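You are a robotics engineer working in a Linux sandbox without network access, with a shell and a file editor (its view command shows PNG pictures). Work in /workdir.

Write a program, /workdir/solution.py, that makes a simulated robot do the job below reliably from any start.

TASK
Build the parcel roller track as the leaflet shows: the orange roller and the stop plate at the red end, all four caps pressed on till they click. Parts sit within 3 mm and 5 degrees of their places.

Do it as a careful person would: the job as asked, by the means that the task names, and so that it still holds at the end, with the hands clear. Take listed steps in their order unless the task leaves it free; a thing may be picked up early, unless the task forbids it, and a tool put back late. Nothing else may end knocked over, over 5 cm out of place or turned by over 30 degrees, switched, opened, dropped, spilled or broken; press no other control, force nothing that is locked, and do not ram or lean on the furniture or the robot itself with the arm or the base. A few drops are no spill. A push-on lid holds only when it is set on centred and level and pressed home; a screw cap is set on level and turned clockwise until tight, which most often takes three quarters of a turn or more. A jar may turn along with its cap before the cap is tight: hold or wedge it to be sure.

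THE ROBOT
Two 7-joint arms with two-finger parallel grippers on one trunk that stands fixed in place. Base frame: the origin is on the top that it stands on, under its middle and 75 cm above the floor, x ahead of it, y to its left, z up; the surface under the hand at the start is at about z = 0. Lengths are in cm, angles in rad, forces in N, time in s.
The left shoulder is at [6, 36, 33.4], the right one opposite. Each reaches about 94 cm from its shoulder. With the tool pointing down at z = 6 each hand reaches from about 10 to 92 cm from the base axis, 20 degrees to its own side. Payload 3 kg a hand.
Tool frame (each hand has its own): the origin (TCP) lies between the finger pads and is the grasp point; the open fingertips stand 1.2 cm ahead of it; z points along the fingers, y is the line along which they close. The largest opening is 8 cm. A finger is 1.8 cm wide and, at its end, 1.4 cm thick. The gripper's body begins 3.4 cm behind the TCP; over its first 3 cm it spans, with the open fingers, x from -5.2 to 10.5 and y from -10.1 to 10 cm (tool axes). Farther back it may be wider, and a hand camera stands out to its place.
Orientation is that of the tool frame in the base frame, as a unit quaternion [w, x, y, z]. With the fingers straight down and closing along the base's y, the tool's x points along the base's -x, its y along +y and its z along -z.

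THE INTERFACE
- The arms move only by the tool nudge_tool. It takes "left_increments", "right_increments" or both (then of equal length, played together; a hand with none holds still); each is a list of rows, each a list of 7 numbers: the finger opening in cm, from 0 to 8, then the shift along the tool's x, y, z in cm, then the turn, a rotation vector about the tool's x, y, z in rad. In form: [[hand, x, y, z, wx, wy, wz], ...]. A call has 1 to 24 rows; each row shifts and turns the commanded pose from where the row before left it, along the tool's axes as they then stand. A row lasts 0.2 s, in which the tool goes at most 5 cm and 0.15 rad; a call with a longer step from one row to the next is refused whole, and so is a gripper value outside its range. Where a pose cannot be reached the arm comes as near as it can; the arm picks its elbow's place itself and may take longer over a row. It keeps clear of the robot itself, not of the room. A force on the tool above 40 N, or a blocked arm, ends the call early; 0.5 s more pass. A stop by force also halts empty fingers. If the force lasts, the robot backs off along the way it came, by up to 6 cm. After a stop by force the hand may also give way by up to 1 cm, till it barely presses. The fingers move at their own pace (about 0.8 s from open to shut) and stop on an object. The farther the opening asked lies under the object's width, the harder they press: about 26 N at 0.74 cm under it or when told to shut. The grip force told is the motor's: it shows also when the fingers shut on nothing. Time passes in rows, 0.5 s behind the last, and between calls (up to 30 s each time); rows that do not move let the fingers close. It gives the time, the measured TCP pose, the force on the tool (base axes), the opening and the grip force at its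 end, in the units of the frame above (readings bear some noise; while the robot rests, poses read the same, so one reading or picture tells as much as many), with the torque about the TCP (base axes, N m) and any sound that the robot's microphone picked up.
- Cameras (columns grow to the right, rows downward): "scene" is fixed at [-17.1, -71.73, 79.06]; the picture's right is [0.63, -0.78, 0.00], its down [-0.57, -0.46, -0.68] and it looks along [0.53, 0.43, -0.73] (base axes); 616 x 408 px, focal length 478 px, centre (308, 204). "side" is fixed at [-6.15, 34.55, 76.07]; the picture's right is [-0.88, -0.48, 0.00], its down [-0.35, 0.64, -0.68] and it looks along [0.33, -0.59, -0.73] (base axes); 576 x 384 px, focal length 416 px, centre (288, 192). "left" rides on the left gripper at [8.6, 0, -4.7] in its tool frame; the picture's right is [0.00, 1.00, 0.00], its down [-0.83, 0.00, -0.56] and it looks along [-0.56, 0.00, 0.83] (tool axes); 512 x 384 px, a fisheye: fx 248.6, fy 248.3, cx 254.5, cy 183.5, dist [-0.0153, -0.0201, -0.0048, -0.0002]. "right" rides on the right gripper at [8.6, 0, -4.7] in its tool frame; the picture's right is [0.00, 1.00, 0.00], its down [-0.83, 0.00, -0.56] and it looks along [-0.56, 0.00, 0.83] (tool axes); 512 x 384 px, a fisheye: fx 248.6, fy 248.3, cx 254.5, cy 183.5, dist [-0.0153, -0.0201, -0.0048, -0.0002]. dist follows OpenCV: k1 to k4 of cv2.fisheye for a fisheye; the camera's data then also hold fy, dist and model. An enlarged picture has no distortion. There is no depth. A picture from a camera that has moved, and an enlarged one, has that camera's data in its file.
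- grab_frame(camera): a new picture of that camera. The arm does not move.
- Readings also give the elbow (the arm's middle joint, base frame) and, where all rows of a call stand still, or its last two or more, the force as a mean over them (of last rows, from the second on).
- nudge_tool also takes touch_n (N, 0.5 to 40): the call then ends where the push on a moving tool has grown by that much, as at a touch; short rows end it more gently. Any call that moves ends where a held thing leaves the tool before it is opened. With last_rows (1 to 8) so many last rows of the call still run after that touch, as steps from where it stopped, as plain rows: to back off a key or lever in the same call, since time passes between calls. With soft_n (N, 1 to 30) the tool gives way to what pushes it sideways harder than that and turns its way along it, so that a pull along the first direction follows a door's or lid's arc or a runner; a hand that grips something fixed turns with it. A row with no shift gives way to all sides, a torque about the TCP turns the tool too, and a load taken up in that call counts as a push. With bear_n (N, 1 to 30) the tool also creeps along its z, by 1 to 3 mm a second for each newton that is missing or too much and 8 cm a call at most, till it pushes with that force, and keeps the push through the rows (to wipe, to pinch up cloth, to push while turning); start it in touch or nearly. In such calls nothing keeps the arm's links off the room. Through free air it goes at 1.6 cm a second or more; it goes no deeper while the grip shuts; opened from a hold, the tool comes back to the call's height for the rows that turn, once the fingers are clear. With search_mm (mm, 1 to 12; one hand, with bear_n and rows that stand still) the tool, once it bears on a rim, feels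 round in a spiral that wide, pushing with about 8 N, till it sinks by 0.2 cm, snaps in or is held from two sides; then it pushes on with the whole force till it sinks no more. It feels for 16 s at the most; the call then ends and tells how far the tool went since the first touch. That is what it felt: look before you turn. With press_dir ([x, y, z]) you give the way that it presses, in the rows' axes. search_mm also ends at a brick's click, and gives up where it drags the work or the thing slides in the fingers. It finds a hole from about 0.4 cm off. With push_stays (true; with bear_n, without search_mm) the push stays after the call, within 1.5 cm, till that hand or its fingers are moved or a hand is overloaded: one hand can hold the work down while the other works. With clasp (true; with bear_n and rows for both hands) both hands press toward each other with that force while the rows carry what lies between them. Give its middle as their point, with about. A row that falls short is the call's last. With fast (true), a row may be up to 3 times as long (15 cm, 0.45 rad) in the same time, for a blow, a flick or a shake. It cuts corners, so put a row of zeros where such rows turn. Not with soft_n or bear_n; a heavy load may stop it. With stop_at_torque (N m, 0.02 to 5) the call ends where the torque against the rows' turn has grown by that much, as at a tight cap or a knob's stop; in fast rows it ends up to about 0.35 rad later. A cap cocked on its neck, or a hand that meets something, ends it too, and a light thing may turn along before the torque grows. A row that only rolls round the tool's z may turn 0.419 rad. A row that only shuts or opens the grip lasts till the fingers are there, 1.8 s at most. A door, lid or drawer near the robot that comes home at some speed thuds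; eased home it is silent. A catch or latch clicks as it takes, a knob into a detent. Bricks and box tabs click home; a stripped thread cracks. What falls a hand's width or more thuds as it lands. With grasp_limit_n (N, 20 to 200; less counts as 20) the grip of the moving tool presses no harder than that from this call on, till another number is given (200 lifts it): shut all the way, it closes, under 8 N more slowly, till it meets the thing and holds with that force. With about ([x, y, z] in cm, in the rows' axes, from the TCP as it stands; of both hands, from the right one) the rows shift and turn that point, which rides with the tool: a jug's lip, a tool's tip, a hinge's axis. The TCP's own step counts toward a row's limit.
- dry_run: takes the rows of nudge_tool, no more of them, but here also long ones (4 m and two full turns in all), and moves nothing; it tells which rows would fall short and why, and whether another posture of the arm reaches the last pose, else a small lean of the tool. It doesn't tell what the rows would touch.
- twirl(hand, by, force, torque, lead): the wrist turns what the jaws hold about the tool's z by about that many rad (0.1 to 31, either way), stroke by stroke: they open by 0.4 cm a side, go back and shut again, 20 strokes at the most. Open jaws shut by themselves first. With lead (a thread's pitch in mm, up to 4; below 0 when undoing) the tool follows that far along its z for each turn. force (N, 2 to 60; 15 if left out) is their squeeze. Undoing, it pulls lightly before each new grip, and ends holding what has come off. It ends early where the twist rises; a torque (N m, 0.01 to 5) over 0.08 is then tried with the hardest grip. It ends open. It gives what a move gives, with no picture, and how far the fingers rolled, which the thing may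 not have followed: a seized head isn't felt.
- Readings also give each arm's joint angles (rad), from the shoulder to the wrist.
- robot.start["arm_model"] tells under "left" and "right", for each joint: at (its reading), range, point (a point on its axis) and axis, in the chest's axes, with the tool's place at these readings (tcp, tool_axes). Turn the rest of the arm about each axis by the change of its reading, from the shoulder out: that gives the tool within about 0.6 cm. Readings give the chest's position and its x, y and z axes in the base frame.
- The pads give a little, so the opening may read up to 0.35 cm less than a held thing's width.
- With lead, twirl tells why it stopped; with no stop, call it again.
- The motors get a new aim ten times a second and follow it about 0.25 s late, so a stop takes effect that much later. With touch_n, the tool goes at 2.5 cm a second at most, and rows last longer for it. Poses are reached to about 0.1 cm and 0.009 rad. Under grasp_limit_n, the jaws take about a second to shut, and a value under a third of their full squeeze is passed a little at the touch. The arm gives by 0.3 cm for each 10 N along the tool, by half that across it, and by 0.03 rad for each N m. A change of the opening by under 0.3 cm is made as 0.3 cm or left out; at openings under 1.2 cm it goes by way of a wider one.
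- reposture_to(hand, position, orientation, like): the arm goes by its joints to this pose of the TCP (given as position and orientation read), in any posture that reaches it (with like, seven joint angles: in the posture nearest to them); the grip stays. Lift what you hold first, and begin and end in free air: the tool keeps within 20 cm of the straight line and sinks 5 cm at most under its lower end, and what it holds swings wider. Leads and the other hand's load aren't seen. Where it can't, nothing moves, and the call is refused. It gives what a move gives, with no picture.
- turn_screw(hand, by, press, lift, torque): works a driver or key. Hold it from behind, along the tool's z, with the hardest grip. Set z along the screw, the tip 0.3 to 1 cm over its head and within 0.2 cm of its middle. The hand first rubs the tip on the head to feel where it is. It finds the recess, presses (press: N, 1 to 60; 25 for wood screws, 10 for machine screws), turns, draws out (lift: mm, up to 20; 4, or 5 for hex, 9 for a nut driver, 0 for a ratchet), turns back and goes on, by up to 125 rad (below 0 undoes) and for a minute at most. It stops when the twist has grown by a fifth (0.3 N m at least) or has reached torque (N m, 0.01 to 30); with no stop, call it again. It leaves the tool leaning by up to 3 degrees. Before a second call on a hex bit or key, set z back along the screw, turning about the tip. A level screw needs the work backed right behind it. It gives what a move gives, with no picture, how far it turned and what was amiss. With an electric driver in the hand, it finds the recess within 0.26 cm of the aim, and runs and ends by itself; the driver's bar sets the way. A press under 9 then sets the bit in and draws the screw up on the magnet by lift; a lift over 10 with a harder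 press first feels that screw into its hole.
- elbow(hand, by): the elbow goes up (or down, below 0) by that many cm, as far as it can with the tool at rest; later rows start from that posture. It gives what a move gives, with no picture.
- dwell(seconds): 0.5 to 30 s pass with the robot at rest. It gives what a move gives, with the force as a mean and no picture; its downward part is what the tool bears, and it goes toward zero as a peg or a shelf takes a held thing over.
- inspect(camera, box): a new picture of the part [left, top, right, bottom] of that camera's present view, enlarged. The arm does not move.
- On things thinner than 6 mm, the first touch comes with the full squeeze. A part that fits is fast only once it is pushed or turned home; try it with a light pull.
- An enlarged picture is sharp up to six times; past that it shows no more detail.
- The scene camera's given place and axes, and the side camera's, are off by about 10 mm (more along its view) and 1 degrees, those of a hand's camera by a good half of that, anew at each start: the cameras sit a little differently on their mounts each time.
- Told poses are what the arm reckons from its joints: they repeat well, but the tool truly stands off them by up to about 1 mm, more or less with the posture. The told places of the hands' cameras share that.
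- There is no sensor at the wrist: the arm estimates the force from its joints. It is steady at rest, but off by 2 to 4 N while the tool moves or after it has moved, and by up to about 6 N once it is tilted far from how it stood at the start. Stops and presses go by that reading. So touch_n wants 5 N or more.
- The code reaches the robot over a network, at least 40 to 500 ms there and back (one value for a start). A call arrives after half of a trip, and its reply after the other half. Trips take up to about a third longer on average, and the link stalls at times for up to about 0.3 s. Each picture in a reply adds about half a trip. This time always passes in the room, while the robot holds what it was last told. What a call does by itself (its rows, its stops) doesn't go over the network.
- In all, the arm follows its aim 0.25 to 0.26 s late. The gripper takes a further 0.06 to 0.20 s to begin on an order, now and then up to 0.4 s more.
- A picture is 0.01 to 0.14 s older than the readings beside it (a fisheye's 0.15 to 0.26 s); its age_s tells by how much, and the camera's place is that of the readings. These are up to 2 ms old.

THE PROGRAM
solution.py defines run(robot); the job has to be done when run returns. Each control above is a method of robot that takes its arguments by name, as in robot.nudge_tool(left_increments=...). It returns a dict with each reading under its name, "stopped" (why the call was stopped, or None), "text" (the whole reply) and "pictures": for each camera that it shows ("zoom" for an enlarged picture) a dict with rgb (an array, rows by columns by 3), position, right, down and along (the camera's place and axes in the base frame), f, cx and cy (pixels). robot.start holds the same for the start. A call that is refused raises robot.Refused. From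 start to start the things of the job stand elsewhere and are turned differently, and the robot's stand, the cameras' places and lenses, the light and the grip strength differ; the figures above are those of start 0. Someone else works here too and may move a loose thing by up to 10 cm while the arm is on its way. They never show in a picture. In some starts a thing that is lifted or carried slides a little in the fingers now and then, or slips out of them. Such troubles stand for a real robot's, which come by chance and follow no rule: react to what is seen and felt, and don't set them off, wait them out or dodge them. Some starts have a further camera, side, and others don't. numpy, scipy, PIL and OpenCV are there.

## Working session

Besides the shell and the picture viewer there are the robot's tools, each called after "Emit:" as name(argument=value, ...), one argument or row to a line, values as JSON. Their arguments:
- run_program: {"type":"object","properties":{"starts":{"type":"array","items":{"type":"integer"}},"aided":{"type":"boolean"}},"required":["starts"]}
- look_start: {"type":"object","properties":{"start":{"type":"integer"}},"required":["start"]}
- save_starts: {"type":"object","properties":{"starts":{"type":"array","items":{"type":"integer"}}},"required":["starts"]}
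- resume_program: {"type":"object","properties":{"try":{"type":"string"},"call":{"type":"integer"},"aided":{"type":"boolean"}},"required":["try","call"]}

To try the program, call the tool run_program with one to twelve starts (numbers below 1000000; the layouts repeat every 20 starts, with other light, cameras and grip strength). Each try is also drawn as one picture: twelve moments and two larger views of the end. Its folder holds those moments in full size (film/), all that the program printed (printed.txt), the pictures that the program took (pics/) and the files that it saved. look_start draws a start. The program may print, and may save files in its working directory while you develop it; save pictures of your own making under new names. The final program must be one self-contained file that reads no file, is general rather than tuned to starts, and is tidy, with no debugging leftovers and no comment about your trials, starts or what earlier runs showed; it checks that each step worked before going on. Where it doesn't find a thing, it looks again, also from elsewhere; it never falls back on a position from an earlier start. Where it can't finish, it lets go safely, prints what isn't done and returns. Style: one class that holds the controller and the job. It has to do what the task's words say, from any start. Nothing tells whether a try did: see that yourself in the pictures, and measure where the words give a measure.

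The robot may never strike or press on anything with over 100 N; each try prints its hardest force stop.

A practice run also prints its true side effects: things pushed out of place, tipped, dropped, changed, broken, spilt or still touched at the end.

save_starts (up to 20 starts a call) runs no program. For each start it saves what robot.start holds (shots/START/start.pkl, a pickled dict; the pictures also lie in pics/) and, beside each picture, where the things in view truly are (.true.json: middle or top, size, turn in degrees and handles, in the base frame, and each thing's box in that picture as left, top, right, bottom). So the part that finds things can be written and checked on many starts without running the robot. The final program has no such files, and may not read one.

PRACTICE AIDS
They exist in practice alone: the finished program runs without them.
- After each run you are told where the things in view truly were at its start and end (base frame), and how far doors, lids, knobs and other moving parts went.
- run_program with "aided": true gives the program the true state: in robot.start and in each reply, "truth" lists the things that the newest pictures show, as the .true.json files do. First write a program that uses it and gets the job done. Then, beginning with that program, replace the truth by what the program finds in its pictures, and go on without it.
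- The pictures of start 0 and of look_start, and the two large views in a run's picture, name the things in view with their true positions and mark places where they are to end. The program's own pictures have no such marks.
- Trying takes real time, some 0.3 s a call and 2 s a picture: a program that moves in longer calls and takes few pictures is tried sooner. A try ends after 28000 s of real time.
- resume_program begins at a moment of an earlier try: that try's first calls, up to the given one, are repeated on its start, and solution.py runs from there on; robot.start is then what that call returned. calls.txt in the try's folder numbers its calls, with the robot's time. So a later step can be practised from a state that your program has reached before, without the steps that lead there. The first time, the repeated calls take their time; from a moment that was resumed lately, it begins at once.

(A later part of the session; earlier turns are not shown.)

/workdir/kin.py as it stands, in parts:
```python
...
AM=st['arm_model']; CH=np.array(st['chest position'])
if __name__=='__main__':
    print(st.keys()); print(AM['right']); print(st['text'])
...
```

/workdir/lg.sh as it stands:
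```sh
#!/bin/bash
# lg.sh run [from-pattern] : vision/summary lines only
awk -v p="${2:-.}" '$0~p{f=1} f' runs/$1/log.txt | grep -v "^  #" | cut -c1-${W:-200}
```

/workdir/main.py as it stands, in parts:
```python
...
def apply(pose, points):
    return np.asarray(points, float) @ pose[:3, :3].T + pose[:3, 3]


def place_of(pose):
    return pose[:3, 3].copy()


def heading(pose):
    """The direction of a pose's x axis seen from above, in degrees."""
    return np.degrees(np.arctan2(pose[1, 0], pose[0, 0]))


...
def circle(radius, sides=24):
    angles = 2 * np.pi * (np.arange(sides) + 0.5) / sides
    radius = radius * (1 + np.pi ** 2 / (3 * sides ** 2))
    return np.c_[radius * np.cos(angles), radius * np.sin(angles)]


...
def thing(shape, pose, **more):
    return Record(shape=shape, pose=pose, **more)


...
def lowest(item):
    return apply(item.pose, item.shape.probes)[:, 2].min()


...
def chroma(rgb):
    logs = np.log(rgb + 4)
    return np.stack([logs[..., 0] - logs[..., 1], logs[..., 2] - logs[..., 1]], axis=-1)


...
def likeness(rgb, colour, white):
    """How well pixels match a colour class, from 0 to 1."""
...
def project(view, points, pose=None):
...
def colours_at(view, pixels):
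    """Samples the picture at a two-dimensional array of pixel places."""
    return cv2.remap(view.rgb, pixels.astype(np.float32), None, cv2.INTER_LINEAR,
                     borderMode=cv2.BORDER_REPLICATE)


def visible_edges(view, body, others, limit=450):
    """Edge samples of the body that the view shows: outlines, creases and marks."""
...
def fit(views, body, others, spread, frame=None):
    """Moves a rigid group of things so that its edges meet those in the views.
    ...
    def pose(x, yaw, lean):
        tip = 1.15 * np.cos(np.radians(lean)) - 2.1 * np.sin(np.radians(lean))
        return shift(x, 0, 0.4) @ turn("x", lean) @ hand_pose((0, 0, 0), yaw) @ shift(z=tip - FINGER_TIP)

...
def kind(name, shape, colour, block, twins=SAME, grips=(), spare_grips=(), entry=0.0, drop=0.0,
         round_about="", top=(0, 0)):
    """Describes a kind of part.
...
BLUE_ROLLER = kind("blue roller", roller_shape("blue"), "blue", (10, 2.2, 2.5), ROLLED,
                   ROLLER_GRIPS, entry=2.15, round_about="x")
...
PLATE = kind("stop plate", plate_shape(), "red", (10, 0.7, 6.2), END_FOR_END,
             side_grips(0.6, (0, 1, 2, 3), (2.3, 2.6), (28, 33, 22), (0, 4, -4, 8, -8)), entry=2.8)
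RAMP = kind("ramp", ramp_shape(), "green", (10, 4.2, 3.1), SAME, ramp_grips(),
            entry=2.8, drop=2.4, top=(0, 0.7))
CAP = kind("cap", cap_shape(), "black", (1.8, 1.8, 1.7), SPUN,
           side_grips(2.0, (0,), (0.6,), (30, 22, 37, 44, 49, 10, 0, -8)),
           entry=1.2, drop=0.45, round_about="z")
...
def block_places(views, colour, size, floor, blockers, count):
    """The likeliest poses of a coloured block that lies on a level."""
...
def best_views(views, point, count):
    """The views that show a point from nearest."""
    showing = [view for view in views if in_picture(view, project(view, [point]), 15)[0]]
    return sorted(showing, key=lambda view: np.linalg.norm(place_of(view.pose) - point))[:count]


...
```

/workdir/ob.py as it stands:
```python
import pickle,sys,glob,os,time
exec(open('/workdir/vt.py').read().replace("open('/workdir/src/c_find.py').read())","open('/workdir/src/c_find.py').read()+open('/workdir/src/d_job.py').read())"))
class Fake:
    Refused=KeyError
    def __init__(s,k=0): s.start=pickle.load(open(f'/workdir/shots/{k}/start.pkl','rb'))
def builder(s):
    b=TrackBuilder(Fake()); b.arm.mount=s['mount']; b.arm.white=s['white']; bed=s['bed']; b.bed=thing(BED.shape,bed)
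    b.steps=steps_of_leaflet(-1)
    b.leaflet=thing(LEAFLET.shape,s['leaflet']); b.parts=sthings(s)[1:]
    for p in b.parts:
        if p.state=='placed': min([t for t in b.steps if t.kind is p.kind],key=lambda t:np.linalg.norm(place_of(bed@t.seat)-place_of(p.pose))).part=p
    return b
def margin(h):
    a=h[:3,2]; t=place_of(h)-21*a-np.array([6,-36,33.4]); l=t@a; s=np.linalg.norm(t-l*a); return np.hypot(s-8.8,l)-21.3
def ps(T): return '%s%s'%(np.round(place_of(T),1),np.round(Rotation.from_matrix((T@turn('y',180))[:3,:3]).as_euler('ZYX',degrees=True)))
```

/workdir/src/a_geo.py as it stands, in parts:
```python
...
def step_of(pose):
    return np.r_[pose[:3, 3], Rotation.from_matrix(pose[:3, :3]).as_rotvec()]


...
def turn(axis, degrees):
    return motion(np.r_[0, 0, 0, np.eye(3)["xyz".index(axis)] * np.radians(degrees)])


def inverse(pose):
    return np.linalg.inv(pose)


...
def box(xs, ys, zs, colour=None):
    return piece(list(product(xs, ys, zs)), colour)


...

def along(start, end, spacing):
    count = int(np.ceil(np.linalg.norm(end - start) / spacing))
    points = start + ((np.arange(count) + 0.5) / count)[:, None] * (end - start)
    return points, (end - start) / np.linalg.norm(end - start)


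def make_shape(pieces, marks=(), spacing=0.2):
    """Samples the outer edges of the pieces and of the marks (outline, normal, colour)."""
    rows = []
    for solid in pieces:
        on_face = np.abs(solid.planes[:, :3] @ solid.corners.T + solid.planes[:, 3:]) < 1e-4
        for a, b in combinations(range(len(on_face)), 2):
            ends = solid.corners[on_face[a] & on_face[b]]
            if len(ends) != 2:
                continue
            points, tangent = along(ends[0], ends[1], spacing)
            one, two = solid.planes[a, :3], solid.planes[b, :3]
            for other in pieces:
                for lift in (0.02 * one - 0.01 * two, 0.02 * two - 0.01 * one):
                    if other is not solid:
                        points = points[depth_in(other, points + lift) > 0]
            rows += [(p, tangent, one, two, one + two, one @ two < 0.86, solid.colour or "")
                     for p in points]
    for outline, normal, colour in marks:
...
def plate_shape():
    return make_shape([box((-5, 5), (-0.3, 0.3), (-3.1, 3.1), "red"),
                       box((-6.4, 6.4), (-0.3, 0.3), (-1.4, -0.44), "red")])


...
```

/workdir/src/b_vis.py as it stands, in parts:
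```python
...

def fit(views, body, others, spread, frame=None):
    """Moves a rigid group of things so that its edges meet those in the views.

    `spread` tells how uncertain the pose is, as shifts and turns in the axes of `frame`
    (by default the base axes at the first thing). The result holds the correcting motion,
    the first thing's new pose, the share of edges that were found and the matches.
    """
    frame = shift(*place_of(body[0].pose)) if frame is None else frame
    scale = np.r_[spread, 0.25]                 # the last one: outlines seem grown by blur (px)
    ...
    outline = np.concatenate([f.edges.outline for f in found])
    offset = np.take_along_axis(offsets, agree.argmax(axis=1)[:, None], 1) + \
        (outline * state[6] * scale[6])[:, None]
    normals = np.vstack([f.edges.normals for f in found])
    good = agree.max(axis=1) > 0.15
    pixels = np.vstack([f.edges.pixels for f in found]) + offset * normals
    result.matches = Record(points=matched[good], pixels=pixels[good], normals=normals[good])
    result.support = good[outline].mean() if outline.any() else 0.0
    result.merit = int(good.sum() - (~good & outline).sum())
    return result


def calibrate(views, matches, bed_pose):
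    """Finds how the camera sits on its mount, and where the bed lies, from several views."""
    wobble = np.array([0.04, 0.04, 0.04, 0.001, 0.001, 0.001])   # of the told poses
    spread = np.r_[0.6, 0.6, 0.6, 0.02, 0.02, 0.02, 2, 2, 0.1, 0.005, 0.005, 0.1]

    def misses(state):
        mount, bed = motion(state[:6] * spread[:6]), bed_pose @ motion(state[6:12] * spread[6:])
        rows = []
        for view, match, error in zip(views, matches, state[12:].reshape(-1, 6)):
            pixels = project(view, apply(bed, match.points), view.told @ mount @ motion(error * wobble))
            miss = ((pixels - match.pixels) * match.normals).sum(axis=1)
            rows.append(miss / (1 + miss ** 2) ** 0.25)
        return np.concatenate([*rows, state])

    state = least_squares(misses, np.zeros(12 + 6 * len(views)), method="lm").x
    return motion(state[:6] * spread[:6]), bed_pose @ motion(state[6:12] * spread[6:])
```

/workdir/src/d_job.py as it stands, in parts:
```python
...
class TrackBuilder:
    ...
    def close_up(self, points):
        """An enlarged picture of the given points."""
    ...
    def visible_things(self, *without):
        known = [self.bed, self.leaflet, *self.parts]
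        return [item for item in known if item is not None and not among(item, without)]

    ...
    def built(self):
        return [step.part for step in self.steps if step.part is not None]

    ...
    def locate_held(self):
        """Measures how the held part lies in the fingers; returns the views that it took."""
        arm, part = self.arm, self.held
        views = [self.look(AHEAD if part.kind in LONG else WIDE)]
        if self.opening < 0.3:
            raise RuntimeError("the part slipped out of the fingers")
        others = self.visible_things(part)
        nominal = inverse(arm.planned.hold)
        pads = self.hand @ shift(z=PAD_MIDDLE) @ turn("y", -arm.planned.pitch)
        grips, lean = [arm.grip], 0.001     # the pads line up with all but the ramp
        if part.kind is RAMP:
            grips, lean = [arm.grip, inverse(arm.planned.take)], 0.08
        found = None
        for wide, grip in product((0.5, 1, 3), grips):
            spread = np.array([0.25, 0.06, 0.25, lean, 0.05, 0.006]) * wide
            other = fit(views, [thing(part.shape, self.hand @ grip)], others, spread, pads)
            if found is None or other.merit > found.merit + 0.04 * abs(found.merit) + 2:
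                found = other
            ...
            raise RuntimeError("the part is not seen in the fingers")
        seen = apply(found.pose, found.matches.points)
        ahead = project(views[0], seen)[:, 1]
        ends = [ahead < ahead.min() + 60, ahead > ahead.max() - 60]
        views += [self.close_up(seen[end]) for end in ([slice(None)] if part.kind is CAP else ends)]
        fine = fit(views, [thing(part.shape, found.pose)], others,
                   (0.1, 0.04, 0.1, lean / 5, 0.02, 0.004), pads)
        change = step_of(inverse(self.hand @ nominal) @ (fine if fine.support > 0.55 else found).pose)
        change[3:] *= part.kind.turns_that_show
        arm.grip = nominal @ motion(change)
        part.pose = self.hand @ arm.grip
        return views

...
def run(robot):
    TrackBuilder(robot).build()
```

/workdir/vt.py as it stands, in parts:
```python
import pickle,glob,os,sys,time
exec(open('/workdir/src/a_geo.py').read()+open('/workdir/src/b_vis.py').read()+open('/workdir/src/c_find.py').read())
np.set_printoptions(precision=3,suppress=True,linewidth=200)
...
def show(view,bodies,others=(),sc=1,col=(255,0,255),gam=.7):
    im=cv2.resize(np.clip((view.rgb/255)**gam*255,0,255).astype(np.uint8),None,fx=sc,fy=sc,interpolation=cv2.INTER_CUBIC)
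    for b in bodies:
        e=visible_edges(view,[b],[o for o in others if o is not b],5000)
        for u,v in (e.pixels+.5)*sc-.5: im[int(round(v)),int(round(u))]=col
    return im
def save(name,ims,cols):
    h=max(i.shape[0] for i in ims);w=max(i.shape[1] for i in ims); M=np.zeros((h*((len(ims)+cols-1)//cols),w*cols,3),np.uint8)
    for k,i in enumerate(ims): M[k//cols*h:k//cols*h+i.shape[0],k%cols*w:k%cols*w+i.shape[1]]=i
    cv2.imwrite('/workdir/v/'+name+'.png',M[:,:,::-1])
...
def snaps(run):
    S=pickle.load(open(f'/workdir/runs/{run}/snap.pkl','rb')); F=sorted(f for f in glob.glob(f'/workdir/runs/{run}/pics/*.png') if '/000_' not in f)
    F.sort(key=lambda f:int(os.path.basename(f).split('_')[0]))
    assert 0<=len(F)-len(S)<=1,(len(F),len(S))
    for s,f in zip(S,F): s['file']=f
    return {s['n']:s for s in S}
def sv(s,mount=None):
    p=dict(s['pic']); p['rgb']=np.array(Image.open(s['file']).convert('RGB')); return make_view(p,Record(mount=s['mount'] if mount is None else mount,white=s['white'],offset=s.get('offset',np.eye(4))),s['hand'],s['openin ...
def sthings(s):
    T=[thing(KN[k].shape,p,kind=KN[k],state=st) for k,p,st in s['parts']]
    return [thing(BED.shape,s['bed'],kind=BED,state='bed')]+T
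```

View /workdir/v/a.png

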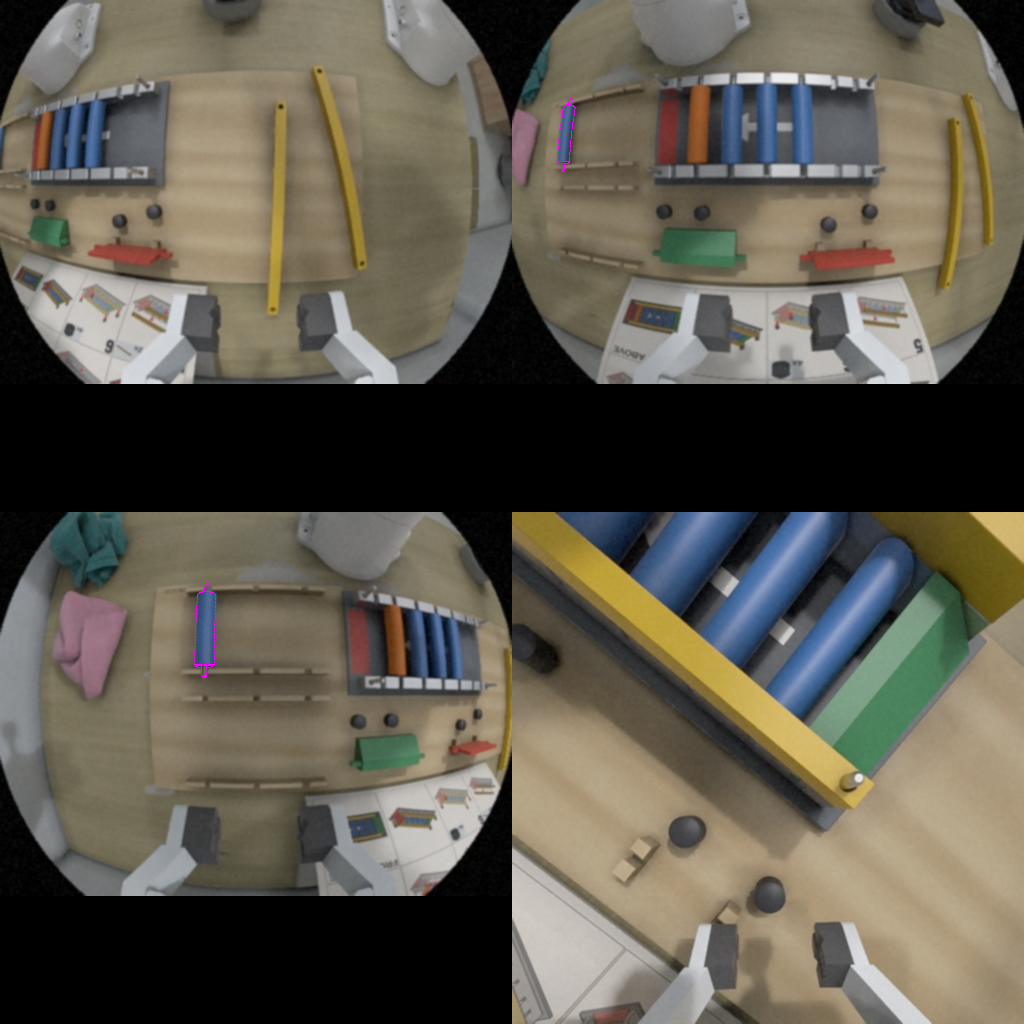

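```bash
cd /workdir && cat > t10.py <<'E'
exec(open('/workdir/ob.py').read())
S=snaps('025_start6'); L=[s for s in S.values() if s['why']=='survey'][-3:]; V=[sv(s) for s in L]; b=builder(L[0]); b.parts=b.built()
k=BLUE_ROLLER; print([v.white for v in V])
for v in V[1:]:
    px=project(v,[(22.4,-58.6,z) for z in (1.2,2.1,2.7,3.3)]); c=colours_at(v,px[None])[0]; t=chroma(c)-chroma(v.white); print(c.round(),np.linalg.norm(t,axis=1),np.degrees(np.arctan2(t[:,1],t[:,0])),likeness(c,'blue',v.white))
for p in block_places(V,k.colour,k.block,.7,b.visible_things(),4):
    f=fit(best_views(V,place_of(p),4),[thing(k.shape,p)],b.visible_things(),(0.4,0.4,0.25,.003,.003,.04)); print(place_of(p),heading(p),f.support,f.merit,place_of(f.pose),lowest(thing(k.shape,f.pose)))
E
python t10.py
```

```text
[array([173.807, 170.43 , 165.589], dtype=float32), array([173.807, 170.43 , 165.589], dtype=float32), array([173.807, 170.43 , 165.589], dtype=float32)]
[[ 30.  49.  84.]
 [ 50.  75. 117.]
 [ 47.  72. 116.]
 [ 45.  61.  94.]] [0.714 0.602 0.642 0.533] [131.89  129.882 131.112 125.713] [1. 1. 1. 1.]
[[ 50.  74. 119.]
 [ 48.  72. 116.]
 [ 42.  67. 112.]
 [ 35.  62. 107.]] [0.614 0.626 0.689 0.765] [128.448 129.174 131.94  134.677] [1. 1. 1. 1.]
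[ 22.25 -58.5    1.95] 0.0 0.9547872340425532 435 [ 22.461 -58.406   2.704] 1.4523946235725291
```

```bash
cd /workdir && awk '/#354 /{f=1} /#420 /{f=0} f' runs/025_start4/log.txt | sed -E 's/ J\[[^]]*\]//' | cut -c1-170 | head -44; W=200 ./lg.sh 025_start4 "workable_plan right stop" | head -30
```

```text
  #354 444s R[40.29 -40.62 3.26][90 0 -12] F[-1 3 3] op4.41 
  #355 445s R[40.31 -40.57 4.68][90 0 -12] F[2 3 10] op2.67 stopped in row 3 (right hand): the held thing left the tool
!! pick #355 the part could not be lifted 0.94/238
ramp: the part could not be lifted
  #356 446s R[40.29 -40.58 4.68][90 0 -12] F[1 3 11] op2.67 
  #358 450s R[40.36 -40.62 6.38][90 0 0] F[-1 2 1] op0.00 
!! locate_held #360 the part slipped out of the fingers 
  #361 453s R[40.51 -40.58 4.92][90 0 0] F[-3 0 8] op0.00 
  #362 454s R[40.51 -40.58 4.92][90 -0 -0] F[-4 2 15] op0.00 
  #363 455s R[40.50 -40.58 4.92][90 -0 -0] F[-2 2 20] op0.00 
  #364 456s R[40.51 -40.58 4.92][90 -0 -0] F[-2 6 28] op0.00 
  #365 457s R[40.50 -40.58 4.91][90 -0 -0] F[-3 3 33] op0.00 
  #366 458s R[40.54 -40.61 4.97][90 -0 -0] F[-1 1 2] op0.00 stopped in row 2 (right hand): the force on the tool passed its limit at 46 N (the readings are from after the
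  #367 460s R[40.54 -40.60 4.93][90 -0 -0] F[-2 1 4] op0.38 
  #368 462s R[40.46 -40.58 9.87][90 -0 -0] F[-2 -0 1] op0.41 
  #369 463s R[40.43 -40.58 13.87][90 -0 -0] F[-2 1 2] op0.41 
  #371 468s R[36.12 -52.03 26.04][0 34 0] F[-3 3 1] op0.41 
  #375 472s R[36.03 -23.93 25.97][-0 34 -0] F[-3 1 2] op0.41 
  #379 477s R[35.96 3.99 26.03][0 34 0] F[-1 1 0] op0.41 
survey leaflet [45.55 -24.08 0.46] y-90.2 t0.2; stop plate[40.29 -13.63 3.93] y89.8 t0.3; ramp[38.74 -37.14 2.21] y-92.9 t0.1; guide bar[29.86 6.45 1.77] y-0.2 t0.3; guid
workable_plan right ramp[38.74 -37.14 2.21] y-92.9 t0.1 cost 13.9 take[38.56 -40.63 2.77][87 -0 -3] put[20.13 -11.18 5.84][-0 0 -0] hold[3.50 -0.00 0.45][180 -0 0] 
  #384 488s R[38.63 -40.67 8.73][87 -0 -3] F[-2 3 -0] op5.39 
  #387 490s R[38.78 -40.51 6.26][87 0 -3] F[-1 3 -0] op5.39 
  #388 493s R[38.77 -40.53 2.77][87 0 -3] F[-1 4 -1] op5.39 
  #389 495s R[38.76 -40.54 2.77][87 0 -3] F[-2 3 1] op4.23 
  #390 497s R[38.73 -40.55 5.27][87 0 -3] F[-2 1 -1] op4.23 
pick True 0.94/254  T[38.9, -37.1, 4.7] y-3.0 t1 
  #392 502s R[20.06 -11.21 7.57][-0 0 0] F[-1 0 -1] op4.23 
locate_held 0.85/121 0.85/121 0.82/301 ramp[23.46 -11.17 7.04] y179.3 t2.3 slid[0.12 -0.06 -0.07][-2.3 0.2 -0.4] T[23.5, -11.2, 7.0] y-90.0 t2 
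locate_track 0.82/311 0.82/305 0.81/390 [23.50 -23.94 1.44] y-90.2 t0.2 
  #397 505s R[20.22 -11.23 6.77][0 0 -2] F[-1 1 -1] op4.23 
  #398 506s R[20.20 -11.23 6.77][0 -0 -3] F[-1 0 -1] op4.23 
  #399 508s R[20.14 -11.32 5.68][-0 0 -2] F[-2 -0 1] op4.23 
locate_held 0.82/109 0.83/111 0.80/293 ramp[23.51 -11.27 5.17] y179.7 t0.4 slid[0.11 -0.07 -0.05][-1.9 0.2 -0.3] T[23.6, -11.3, 5.1] y-90.0 t0 
slot_in True h[2.19 2.21] 
  #404 512s R[20.12 -11.32 5.68][-0 0 -2] F[-2 -0 2] op4.73 
  #405 514s R[20.10 -11.32 10.68][-0 0 -2] F[-1 -0 2] op4.73 
  #409 517s R[20.10 -4.25 12.71][-0 0 -2] F[-3 2 1] op4.73 
seated True 0.91/371 0.90/365 ramp[23.55 -11.23 2.96] y179.8 t0.2 T[23.5, -11.3, 3.0] y-90.0 t0 
  #413 520s R[29.08 -4.30 17.69][0 0 -2] F[-1 0 1] op4.73 
  #414 522s R[29.06 -4.31 17.68][-0 0 -2] F[-0 2 1] op4.73 right hand out of reach, approached as far as the arm can: row 1
workable_plan right stop plate[40.29 -13.63 3.93] y89.8 t0.3 cost 3.9 take[40.26 -11.47 6.48][87 33 -5] put[25.67 -35.50 7.12][-0 33 -0] hold[2.16 0.00 2.55][0 33 0] (1.8
  #417 529s R[40.31 -11.40 12.48][87 33 -5] F[-0 0 -1] op1.71 
workable_plan right stop plate[40.29 -13.63 3.93] y89.8 t0.3 cost 3.9 take[40.26 -11.47 6.48][87 33 -5] put[25.67 -35.50 7.12][-0 33 -0] hold[2.16 0.00 2.55][0 33 0] (1.8s)
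pick True 0.94/168  T[40.5, -13.5, 6.4] y-1.0 t5 
locate_held 1.00/94 1.00/94 0.92/123 stop plate[23.42 -35.39 8.52] y-0.4 t3.7 slid[-0.09 0.10 -0.22][0.0 -3.8 -0.3] T[23.4, -35.5, 8.7] y-90.0 t1 
locate_track 0.87/340 0.87/338 0.87/454 [23.69 -23.91 1.51] y-90.1 t0.1 
locate_held 1.00/88 0.97/87 0.96/127 stop plate[23.92 -35.55 5.12] y0.4 t1.4 slid[-0.17 0.04 -0.18][0.0 -2.0 0.2] T[23.8, -35.6, 5.4] y-90.0 t7 
slot_in False h[0.61 0.38] 
locate_held 0.93/75 0.89/69 0.88/105 stop plate[23.57 -35.50 8.64] y-0.5 t0.9 slid[-0.08 0.07 -0.13][0.0 -3.2 -0.3] T[23.5, -35.6, 8.8] y-90.0 t3 
locate_track 0.85/328 0.85/323 0.84/425 [23.70 -23.93 1.52] y-90.2 t0.1 
locate_held 0.98/86 1.00/88 0.91/117 stop plate[23.66 -35.51 4.95] y-0.3 t1.7 slid[-0.26 0.09 0.06][0.0 -1.7 -0.2] T[23.8, -35.6, 4.9] y-90.0 t4 
slot_in False h[0.45 0.17] 
locate_held 0.92/73 0.87/62 0.84/91 stop plate[24.00 -35.52 8.49] y-0.4 t2.7 slid[-0.08 0.09 -0.18][0.0 -4.6 -0.4] T[23.9, -35.6, 8.7] y-90.0 t3 
locate_track 0.87/338 0.87/340 0.87/463 [23.71 -23.91 1.49] y-90.2 t0.2 
locate_held 0.88/67 0.91/81 0.90/123 stop plate[23.88 -35.48 5.98] y-0.1 t5.7 slid[-0.13 0.04 0.01][0.0 1.2 -0.3] T[23.9, -35.5, 5.9] y-90.0 t5 
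slot_in False h[1.86 0.89] 
locate_held 1.00/87 1.00/85 0.85/94 stop plate[23.96 -35.34 8.74] y-0.1 t0.7 slid[-0.14 0.07 -0.01][0.0 1.1 -0.5] T[24.0, -35.4, 8.7] y-90.0 t0 
locate_track 0.88/348 0.88/350 0.88/460 [23.68 -23.91 1.49] y-90.1 t0.1 
locate_held 0.99/85 1.00/87 0.94/122 stop plate[24.07 -35.57 7.10] y-0.1 t0.5 slid[-0.14 0.07 0.02][-0.0 1.2 -0.5] T[24.1, -35.7, 7.1] y-90.0 t1 
slot_in False h[2.44 2.53] 
locate_held 0.97/81 0.95/79 0.83/95 stop plate[23.85 -35.61 8.78] y0.0 t2.6 slid[-0.26 0.05 0.07][0.0 -1.7 -0.2] T[24.0, -35.7, 8.7] y-90.0 t0 
locate_track 0.86/334 0.86/336 0.88/460 [23.66 -23.92 1.47] y-90.2 t0.1 
locate_held 1.00/88 1.00/85 0.91/117 stop plate[24.00 -35.48 6.38] y-0.5 t0.3 slid[-0.22 0.08 0.04][0.0 -1.9 -0.1] T[24.1, -35.6, 6.3] y-90.0 t2 
slot_in False h[1.81 1.78] 
locate_held 0.93/75 0.90/71 0.82/91 stop plate[24.05 -35.55 8.63] y-0.0 t0.4 slid[-0.23 0.07 0.03][0.0 -1.8 -0.2] T[24.1, -35.6, 8.5] y-90.0 t2 
locate_track 0.86/333 0.86/335 0.88/469 [23.72 -23.94 1.47] y-90.3 t0.2 
locate_held 1.00/88 0.99/85 0.94/122 stop plate[24.06 -35.38 7.42] y-0.2 t0.1 slid[-0.25 0.08 0.05][0.0 -1.8 -0.2] T[24.2, -35.5, 7.3] y-90.0 t2 
slot_in False h[2.83 2.83] 
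locate_held 1.00/87 1.00/86 0.91/116 stop plate[23.97 -35.30 8.68] y-0.1 t0.5 slid[-0.24 0.06 0.05][0.0 -1.8 -0.3] T[24.1, -35.4, 8.6] y-90.0 t2 
locate_track 0.86/334 0.86/334 0.87/459 [23.69 -23.93 1.48] y-90.2 t0.1 
locate_held 1.00/87 1.00/84 0.84/97 stop plate[24.11 -35.73 7.53] y-0.1 t0.4 slid[-0.25 0.07 0.02][0.0 -1.9 -0.2] T[24.2, -35.8, 7.4] y-90.0 t2 
slot_in False h[2.88 2.96] 
```

```bash
cd /workdir && cat > t11.py <<'E'
exec(open('/workdir/ob.py').read())
S=snaps('025_start4'); L=[s for s in S.values() if s['why'] in('locate_held','close_up') and any(k=='stop plate' and st=='held' for k,p,st in s['parts'])]
print([(s['n'],s['box']) for s in L[:7]])
ims=[]
for s in L[:3]:
    T=sthings(s); h=[t for t in T if t.state=='held']; ims.append(show(sv(s),h,T))
save('a',ims,3); print([i.shape for i in ims])
E
python t11.py
```

```text
[(427, [96, 0, 416, 320]), (428, [208, 82, 292, 166]), (429, [202, 287, 279, 371]), (433, [96, 0, 416, 320]), (434, [206, 79, 290, 163]), (435, [201, 293, 277, 377]), (438, [96, 0, 416, 320])]
[(512, 512, 3), (512, 512, 3), (512, 512, 3)]
```

View /workdir/v/a.png

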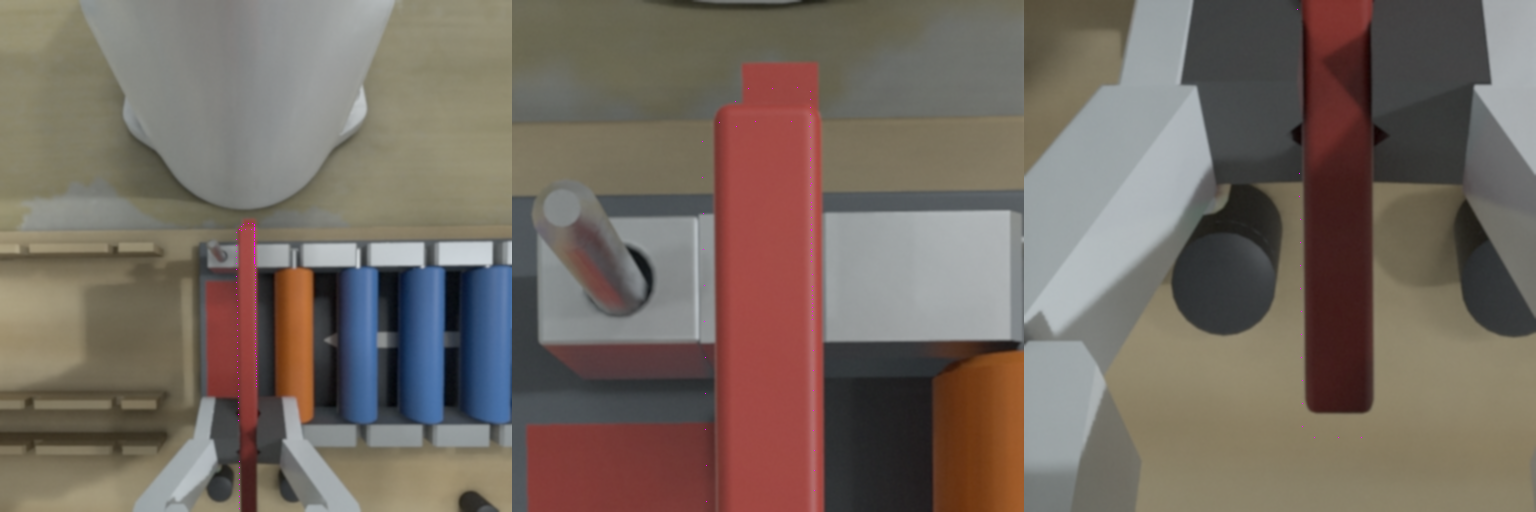

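```bash
cd /workdir && python - <<'E'
s=open('src/a_geo.py').read()
s=s.replace('''def along(start, end, spacing):
    count = int(np.ceil(np.linalg.norm(end - start) / spacing))
''','''def along(start, end, spacing, least=1):
    count = max(least, int(np.ceil(np.linalg.norm(end - start) / spacing)))
''').replace("def make_shape(pieces, marks=(), spacing=0.2):","def make_shape(pieces, marks=(), spacing=0.2, least=1):")
s=s.replace("points, tangent = along(ends[0], ends[1], spacing)","points, tangent = along(ends[0], ends[1], spacing, least)")
s=s.replace('''box((-6.4, 6.4), (-0.3, 0.3), (-1.4, -0.44), "red")])''','''box((-6.4, 6.4), (-0.3, 0.3), (-1.4, -0.44), "red")], spacing=0.3, least=18)''')
open('src/a_geo.py','w').write(s)
E
cat > t12.py <<'E'
exec(open('/workdir/ob.py').read())
def replay(run,kindname,maxn=99):
    S=snaps(run); N=sorted(S); out=[]
    for i,n in enumerate(N):
        s=S[n]
        if s['why']!='locate_held' or not any(k==kindname and st=='held' for k,p,st in s['parts']): continue
        V=[sv(s)]+[sv(S[m]) for m in N[i+1:i+3] if S[m]['why']=='close_up']
        b=builder(s); part=[p for p in b.parts if p.state=='held'][0]; A=b.arm; A.held=part; A.grip=s['grip']
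        if not out: g0=s['grip']; h=inverse(g0); pitch=Rotation.from_matrix((h@turn('y',180))[:3,:3]).as_euler('ZYX',degrees=True)[1]
        A.planned=Record(hold=inverse(g0),take=inverse(g0),pitch=pitch)
        class B(TrackBuilder):
            hand=s['hand']; opening=s['opening']
        b.__class__=B; it=iter(V); b.look=lambda *a:next(it); b.close_up=lambda *a:next(it)
        try: b.locate_held()
        except Exception as e: print(n,e); continue
        key=kindname.split()[0] if kindname!='guide bar' else 'bar'
        t=min([t for t in S[N[i+1]]['truth'] if key in t[0]],key=lambda t:np.linalg.norm(t[1]-place_of(part.pose)))
        ch=step_of(A.planned.hold@A.grip)
        print(run[4:],n,'err',(place_of(part.pose)-t[1]).round(2),'tilt est %.1f true %s'%(np.degrees(np.arccos(part.pose[2,2])),t[3]),'slid',ch[:3].round(2),np.degrees(ch[3:]).round(1)); out.append(n)
        if len(out)>=maxn: break
if __name__=='__main__':
    replay('025_start4','stop plate',12)
    for k in (0,1,2,5): replay('025_start%d'%k,'stop plate',2)
E
python t12.py
```

```text
start4 427 err [-0.17  0.11  0.06] tilt est 1.6 true 1 slid [-0.28  0.05  0.02] [ 0.  -1.7 -0.2]
start4 433 err [ 0.1   0.05 -0.26] tilt est 0.9 true 7 slid [-0.19 -0.01 -0.17] [ 0.  -2.4  0.2]
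start4 438 err [ 0.07  0.1  -0.18] tilt est 1.4 true 4 slid [-0.07  0.02 -0.14] [ 0.  -3.6 -0.3]
start4 444 err [-0.14  0.09  0.05] tilt est 1.7 true 4 slid [-0.26  0.04  0.06] [ 0.  -1.8 -0.2]
start4 449 err [-0.08  0.08  0.06] tilt est 0.3 true 3 slid [-0.26  0.04  0.08] [ 0.  -1.8 -0.3]
start4 455 err [-0.02  0.03  0.08] tilt est 5.7 true 5 slid [-0.13 -0.01  0.01] [ 0.1  1.1 -0.3]
start4 460 err [-0.03  0.06  0.04] tilt est 0.7 true 0 slid [-0.14  0.01 -0.01] [ 0.   1.2 -0.5]
start4 466 err [-0.03  0.13 -0.  ] tilt est 0.4 true 1 slid [-0.13  0.02  0.02] [-0.   1.2 -0.4]
start4 471 err [-0.01  0.08  0.03] tilt est 0.7 true 0 slid [-0.12 -0.01  0.02] [-0.   1.5 -0.3]
start4 477 err [0.02 0.12 0.03] tilt est 3.0 true 2 slid [-0.11  0.02 -0.01] [ 0.   0.8 -0.3]
start4 482 err [-0.05  0.05  0.13] tilt est 0.4 true 2 slid [-0.23  0.02  0.03] [ 0.  -1.8 -0.2]
start4 488 err [-0.09  0.1  -0.15] tilt est 3.2 true 2 slid [-0.19  0.01 -0.21] [ 0.   1.3 -0.4]
start0 359 err [ 0.06 -0.13 -0.04] tilt est 0.5 true 0 slid [ 0.11 -0.02 -0.07] [0.  0.5 0. ]
start0 365 err [ 0.01 -0.14  0.03] tilt est 0.6 true 0 slid [ 0.11  0.   -0.06] [ 0.   0.7 -0.1]
start1 364 err [-0.01  0.17  0.02] tilt est 1.1 true 0 slid [-0.2   0.04  0.12] [ 0.   1.1 -0.1]
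start1 370 err [-0.08  0.13 -0.03] tilt est 1.6 true 1 slid [-0.16  0.01  0.08] [ 0.   0.9 -0.1]
start2 338 err [-0.15 -0.03 -0.01] tilt est 0.8 true 0 slid [-0.13 -0.05  0.05] [0.1 0.9 0.3]
start2 345 err [-0.08 -0.06  0.07] tilt est 1.4 true 2 slid [-0.14 -0.01  0.06] [0.2 1.  0.2]
start5 369 err [ 0.03  0.13 -0.07] tilt est 1.3 true 0 slid [-0.07  0.03  0.02] [-0.   1.  -0.2]
start5 375 err [-0.03  0.14 -0.01] tilt est 0.8 true 0 slid [-0.05  0.04  0.05] [-0.   0.8 -0.1]
```

```bash
cd /workdir && cat > t13.py <<'E'
exec(open('/workdir/ob.py').read())
S=snaps('025_start4'); N=sorted(S); ims=[]
for n in (427,433,438,460):
    s=S[n]; T=sthings(s); h=[t for t in T if t.state=='held'][0]
    g=S[N[N.index(n)+3]]['grip']; h.pose=s['hand']@g
    v=sv(S[n+1]); im=show(v,[],sc=1,gam=.8)
    e=visible_edges(v,[h],[],5000)
    for u,w in e.pixels: cv2.circle(im,(int(u),int(w)),1,(0,255,255),-1)
    ims.append(im[:256,128:384])
for n in (427,433,438,460):
    s=S[n]; T=sthings(s); h=[t for t in T if t.state=='held'][0]
    g=S[N[N.index(n)+3]]['grip']; h.pose=s['hand']@g
    v=sv(S[n+2]); im=show(v,[],sc=1,gam=.6)
    e=visible_edges(v,[h],[],5000)
    for u,w in e.pixels: cv2.circle(im,(int(u),int(w)),1,(0,255,255),-1)
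    ims.append(im[256:,160:416])
save('a',ims,4)
print([t for t in S[434]['truth'] if 'stop' in t[0]])
E
python t13.py
```

```text
[('red stop plate', [23.8, -35.6, 5.4], -90.0, 7)]
```

View /workdir/v/a.png

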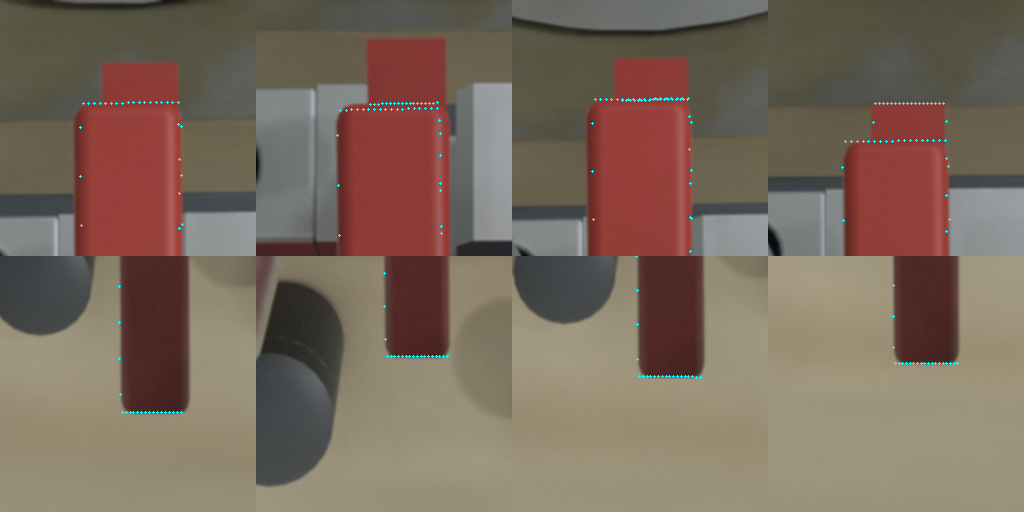

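```bash
cd /workdir && python - <<'E'
s=open('src/b_vis.py').read()
s=s.replace('''def fit(views, body, others''','''def doubled(points, pixels, normals):
    """Which samples were matched to the same bit of an edge as a far one of the same model."""
    apart = pixels[:, None] - pixels
    same = (np.linalg.norm(apart, axis=2) < 5) & (np.abs((apart * normals[:, None]).sum(axis=2)) < 1.5)
    return (same & (np.linalg.norm(points[:, None] - points, axis=2) > 1)).any(axis=1)


def fit(views, body, others''')
s=s.replace('''    result.merit = int(good.sum() - (~good & outline).sum())
''','''    source = np.concatenate([np.full(len(f.rates), k) for k, f in enumerate(found)])
    twice = sum(doubled(*(values[good & (source == k)] for values in (matched, pixels, normals))).sum()
                for k in range(len(found)))
    result.merit = int(good.sum() - (~good & outline).sum() - twice / 2)
''')
open('src/b_vis.py','w').write(s)
s=open('src/d_job.py').read()
a=s.index('        grips, lean = [arm.grip], 0.001'); b=s.index('        change[3:] *= part.kind.turns_that_show\n        arm.grip')
s=s[:a]+'''        starts, lean = [part.pose], 0.001   # the pads line up with all but the ramp
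        if part.kind is RAMP:
            starts, lean = [part.pose, self.hand @ inverse(arm.planned.take)], 0.08
        elif part.kind is PLATE:            # seen edge on, it may hide the tab that tells its pitch
            starts += [pads @ turn("y", angle) @ inverse(pads) @ self.hand @ nominal
                       for angle in (0, 5, -5, 11, -11)]
        spread = np.array([0.25, 0.06, 0.25, lean, 0.05, 0.006])
        rough = [fit(views, [thing(part.shape, start)], others, spread * wide, pads)
                 for wide, start in product((0.5, 1, 3), starts)]
        found = clear_best(rough)
        if found.support < 0.6:
            raise RuntimeError("the part is not seen in the fingers")
        seen = apply(found.pose, found.matches.points)
        ahead = project(views[0], seen)[:, 1]
        ends = [ahead < ahead.min() + 60, ahead > ahead.max() - 60]
        views += [self.close_up(seen[end]) for end in ([slice(None)] if part.kind is CAP else ends)]
        fine = clear_best([fit(views, [thing(part.shape, start.pose)], others,
                               (0.1, 0.04, 0.1, lean / 5, 0.02, 0.004), pads)
                           for start in [found] + rough[:2 * len(starts)] * (part.kind is PLATE)])
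        change = step_of(inverse(self.hand @ nominal) @ (fine if fine.support > 0.55 else found).pose)
'''+s[b:]
open('src/d_job.py','w').write(s)
s=open('src/b_vis.py').read()
s=s.replace('''def calibrate(views''','''def clear_best(fits):
    """The best of some fits, where a later one has to be clearly better than an earlier one."""
    best = fits[0]
    for other in fits[1:]:
        if other.merit > best.merit + 0.04 * abs(best.merit) + 2:
            best = other
    return best


def calibrate(views''')
open('src/b_vis.py','w').write(s)
E
sed -i 's/        A.planned=Record(hold=inverse(g0)/        part.pose=s["hand"]@A.grip; A.planned=Record(hold=inverse(g0)/' t12.py; time python t12.py
```

```text
start4 427 err [-0.02  0.11  0.01] tilt est 1.9 true 1 slid [-0.13  0.04 -0.03] [ 0.   1.8 -0.3]
start4 433 err [0.04 0.06 0.05] tilt est 8.0 true 7 slid [-0.27 -0.    0.14] [ 0.   4.7 -0.3]
start4 438 err [0.02 0.09 0.04] tilt est 4.1 true 4 slid [-0.13  0.01  0.07] [ 0.   1.8 -0.4]
start4 444 err [-0.01  0.08 -0.01] tilt est 4.8 true 4 slid [-0.12  0.03  0.01] [ 0.   1.3 -0.4]
start4 449 err [0.05 0.07 0.  ] tilt est 3.1 true 3 slid [-0.14  0.02  0.03] [ 0.   1.2 -0.4]
start4 455 err [-0.02  0.03  0.08] tilt est 5.7 true 5 slid [-0.13 -0.01  0.01] [ 0.1  1.1 -0.3]
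start4 460 err [-0.03  0.06  0.04] tilt est 0.7 true 0 slid [-0.14  0.01 -0.01] [ 0.   1.2 -0.5]
start4 466 err [-0.03  0.13 -0.  ] tilt est 0.4 true 1 slid [-0.13  0.02  0.02] [-0.   1.2 -0.4]
start4 471 err [-0.01  0.08  0.03] tilt est 0.7 true 0 slid [-0.12 -0.01  0.02] [ 0.   1.5 -0.3]
start4 477 err [0.02 0.11 0.03] tilt est 3.0 true 2 slid [-0.11  0.02 -0.01] [ 0.   0.8 -0.2]
start4 482 err [0.08 0.04 0.07] tilt est 2.8 true 2 slid [-0.1   0.01 -0.02] [ 0.   1.2 -0.4]
start4 488 err [-0.03  0.11  0.07] tilt est 2.8 true 2 slid [-0.13  0.02  0.  ] [ 0.   0.9 -0.3]
start0 359 err [ 0.06 -0.13 -0.04] tilt est 0.5 true 0 slid [ 0.11 -0.02 -0.07] [0.  0.5 0. ]
start0 365 err [ 0.01 -0.14  0.03] tilt est 0.7 true 0 slid [ 0.11  0.   -0.06] [ 0.   0.7 -0.1]
start1 364 err [-0.01  0.17  0.02] tilt est 1.1 true 0 slid [-0.2   0.04  0.12] [ 0.   1.1 -0.1]
start1 370 err [-0.08  0.13 -0.03] tilt est 1.6 true 1 slid [-0.16  0.01  0.08] [ 0.   0.9 -0.1]
start2 338 err [-0.15 -0.03 -0.01] tilt est 0.8 true 0 slid [-0.13 -0.06  0.05] [0.1 0.9 0.2]
start2 345 err [-0.09 -0.06  0.07] tilt est 1.9 true 2 slid [-0.16 -0.01  0.07] [-0.   0.5  0.1]
start5 369 err [ 0.03  0.13 -0.07] tilt est 1.3 true 0 slid [-0.07  0.03  0.02] [-0.   1.  -0.2]
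start5 375 err [-0.03  0.14 -0.01] tilt est 0.8 true 0 slid [-0.05  0.04  0.05] [-0.   0.8 -0.1]
real	0m22.036s
user	0m26.482s
sys	0m0.301s
```

```bash
cd /workdir && sed -i 's/box((-5, 5), (-0.3, 0.3), (-3.1, 3.1), "red")/box((-4.97, 4.97), (-0.3, 0.3), (-3.1, 3.07), "red")/' src/a_geo.py && cat > t14.py <<'E'
exec(open('/workdir/ob.py').read())
def wire(v,solids,im,off,sc):
    sh=make_shape(solids,spacing=.1); e=visible_edges(v,[thing(sh,np.eye(4))],[],9999)
    for u,w in ((e.pixels+.5)-off)*sc-.5: cv2.circle(im,(int(round(u)),int(round(w))),0,(255,0,255),-1)
def crop(v,c,solids,half=60,out=400):
    p=project(v,[c])[0].round().astype(int); rgb=cv2.copyMakeBorder(v.rgb,200,200,200,200,0); im=rgb[p[1]-half+200:p[1]+half+200,p[0]-half+200:p[0]+half+200]
    im=cv2.resize(np.clip((im/255)**.8*280,0,255).astype(np.uint8),(out,out),interpolation=cv2.INTER_CUBIC); wire(v,solids,im,p-half,out/2/half); return im
H=[box((40.3+s*.35,40.3+s*1.15),(y-.4,y+.4),(.6,2.6)) for s in(-1,1) for y in(-10.5,-16.5)]
RK=[box((x-.35,x+.35),(-61,-43.2),(.6,2.6)) for x in(16.6,28.2,31.4,43)]
if __name__=='__main__':
    ims=[]
    S=snaps('025_start2'); L=[s for s in S.values() if s['why']=='pick' and s['n']>470][:1]
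    S=snaps('025_start0'); L+=[s for s in S.values() if s['why']=='pick' and s['n']>440 and s['hand'][1,3]>-25][:2]
    for s in L: ims.append(crop(sv(s),(40.3,-15,1.5),H,85))
    S=snaps('025_start6'); s=[s for s in S.values() if s['why']=='survey'][-1]; ims.append(crop(sv(s),(30,-52,1.5),RK,125))
    S=snaps('025_start4'); ims.append(crop(sv(S[427]),(23,-47,1.5),RK,130))
    s=[s for s in S.values() if s['why']=='pick' and 345<s['n']<355][0]; ims.append(crop(sv(s),(38,-46,1.5),RK,130))
    save('a',ims,3)
E
python t14.py
```

```text
(no output)
```

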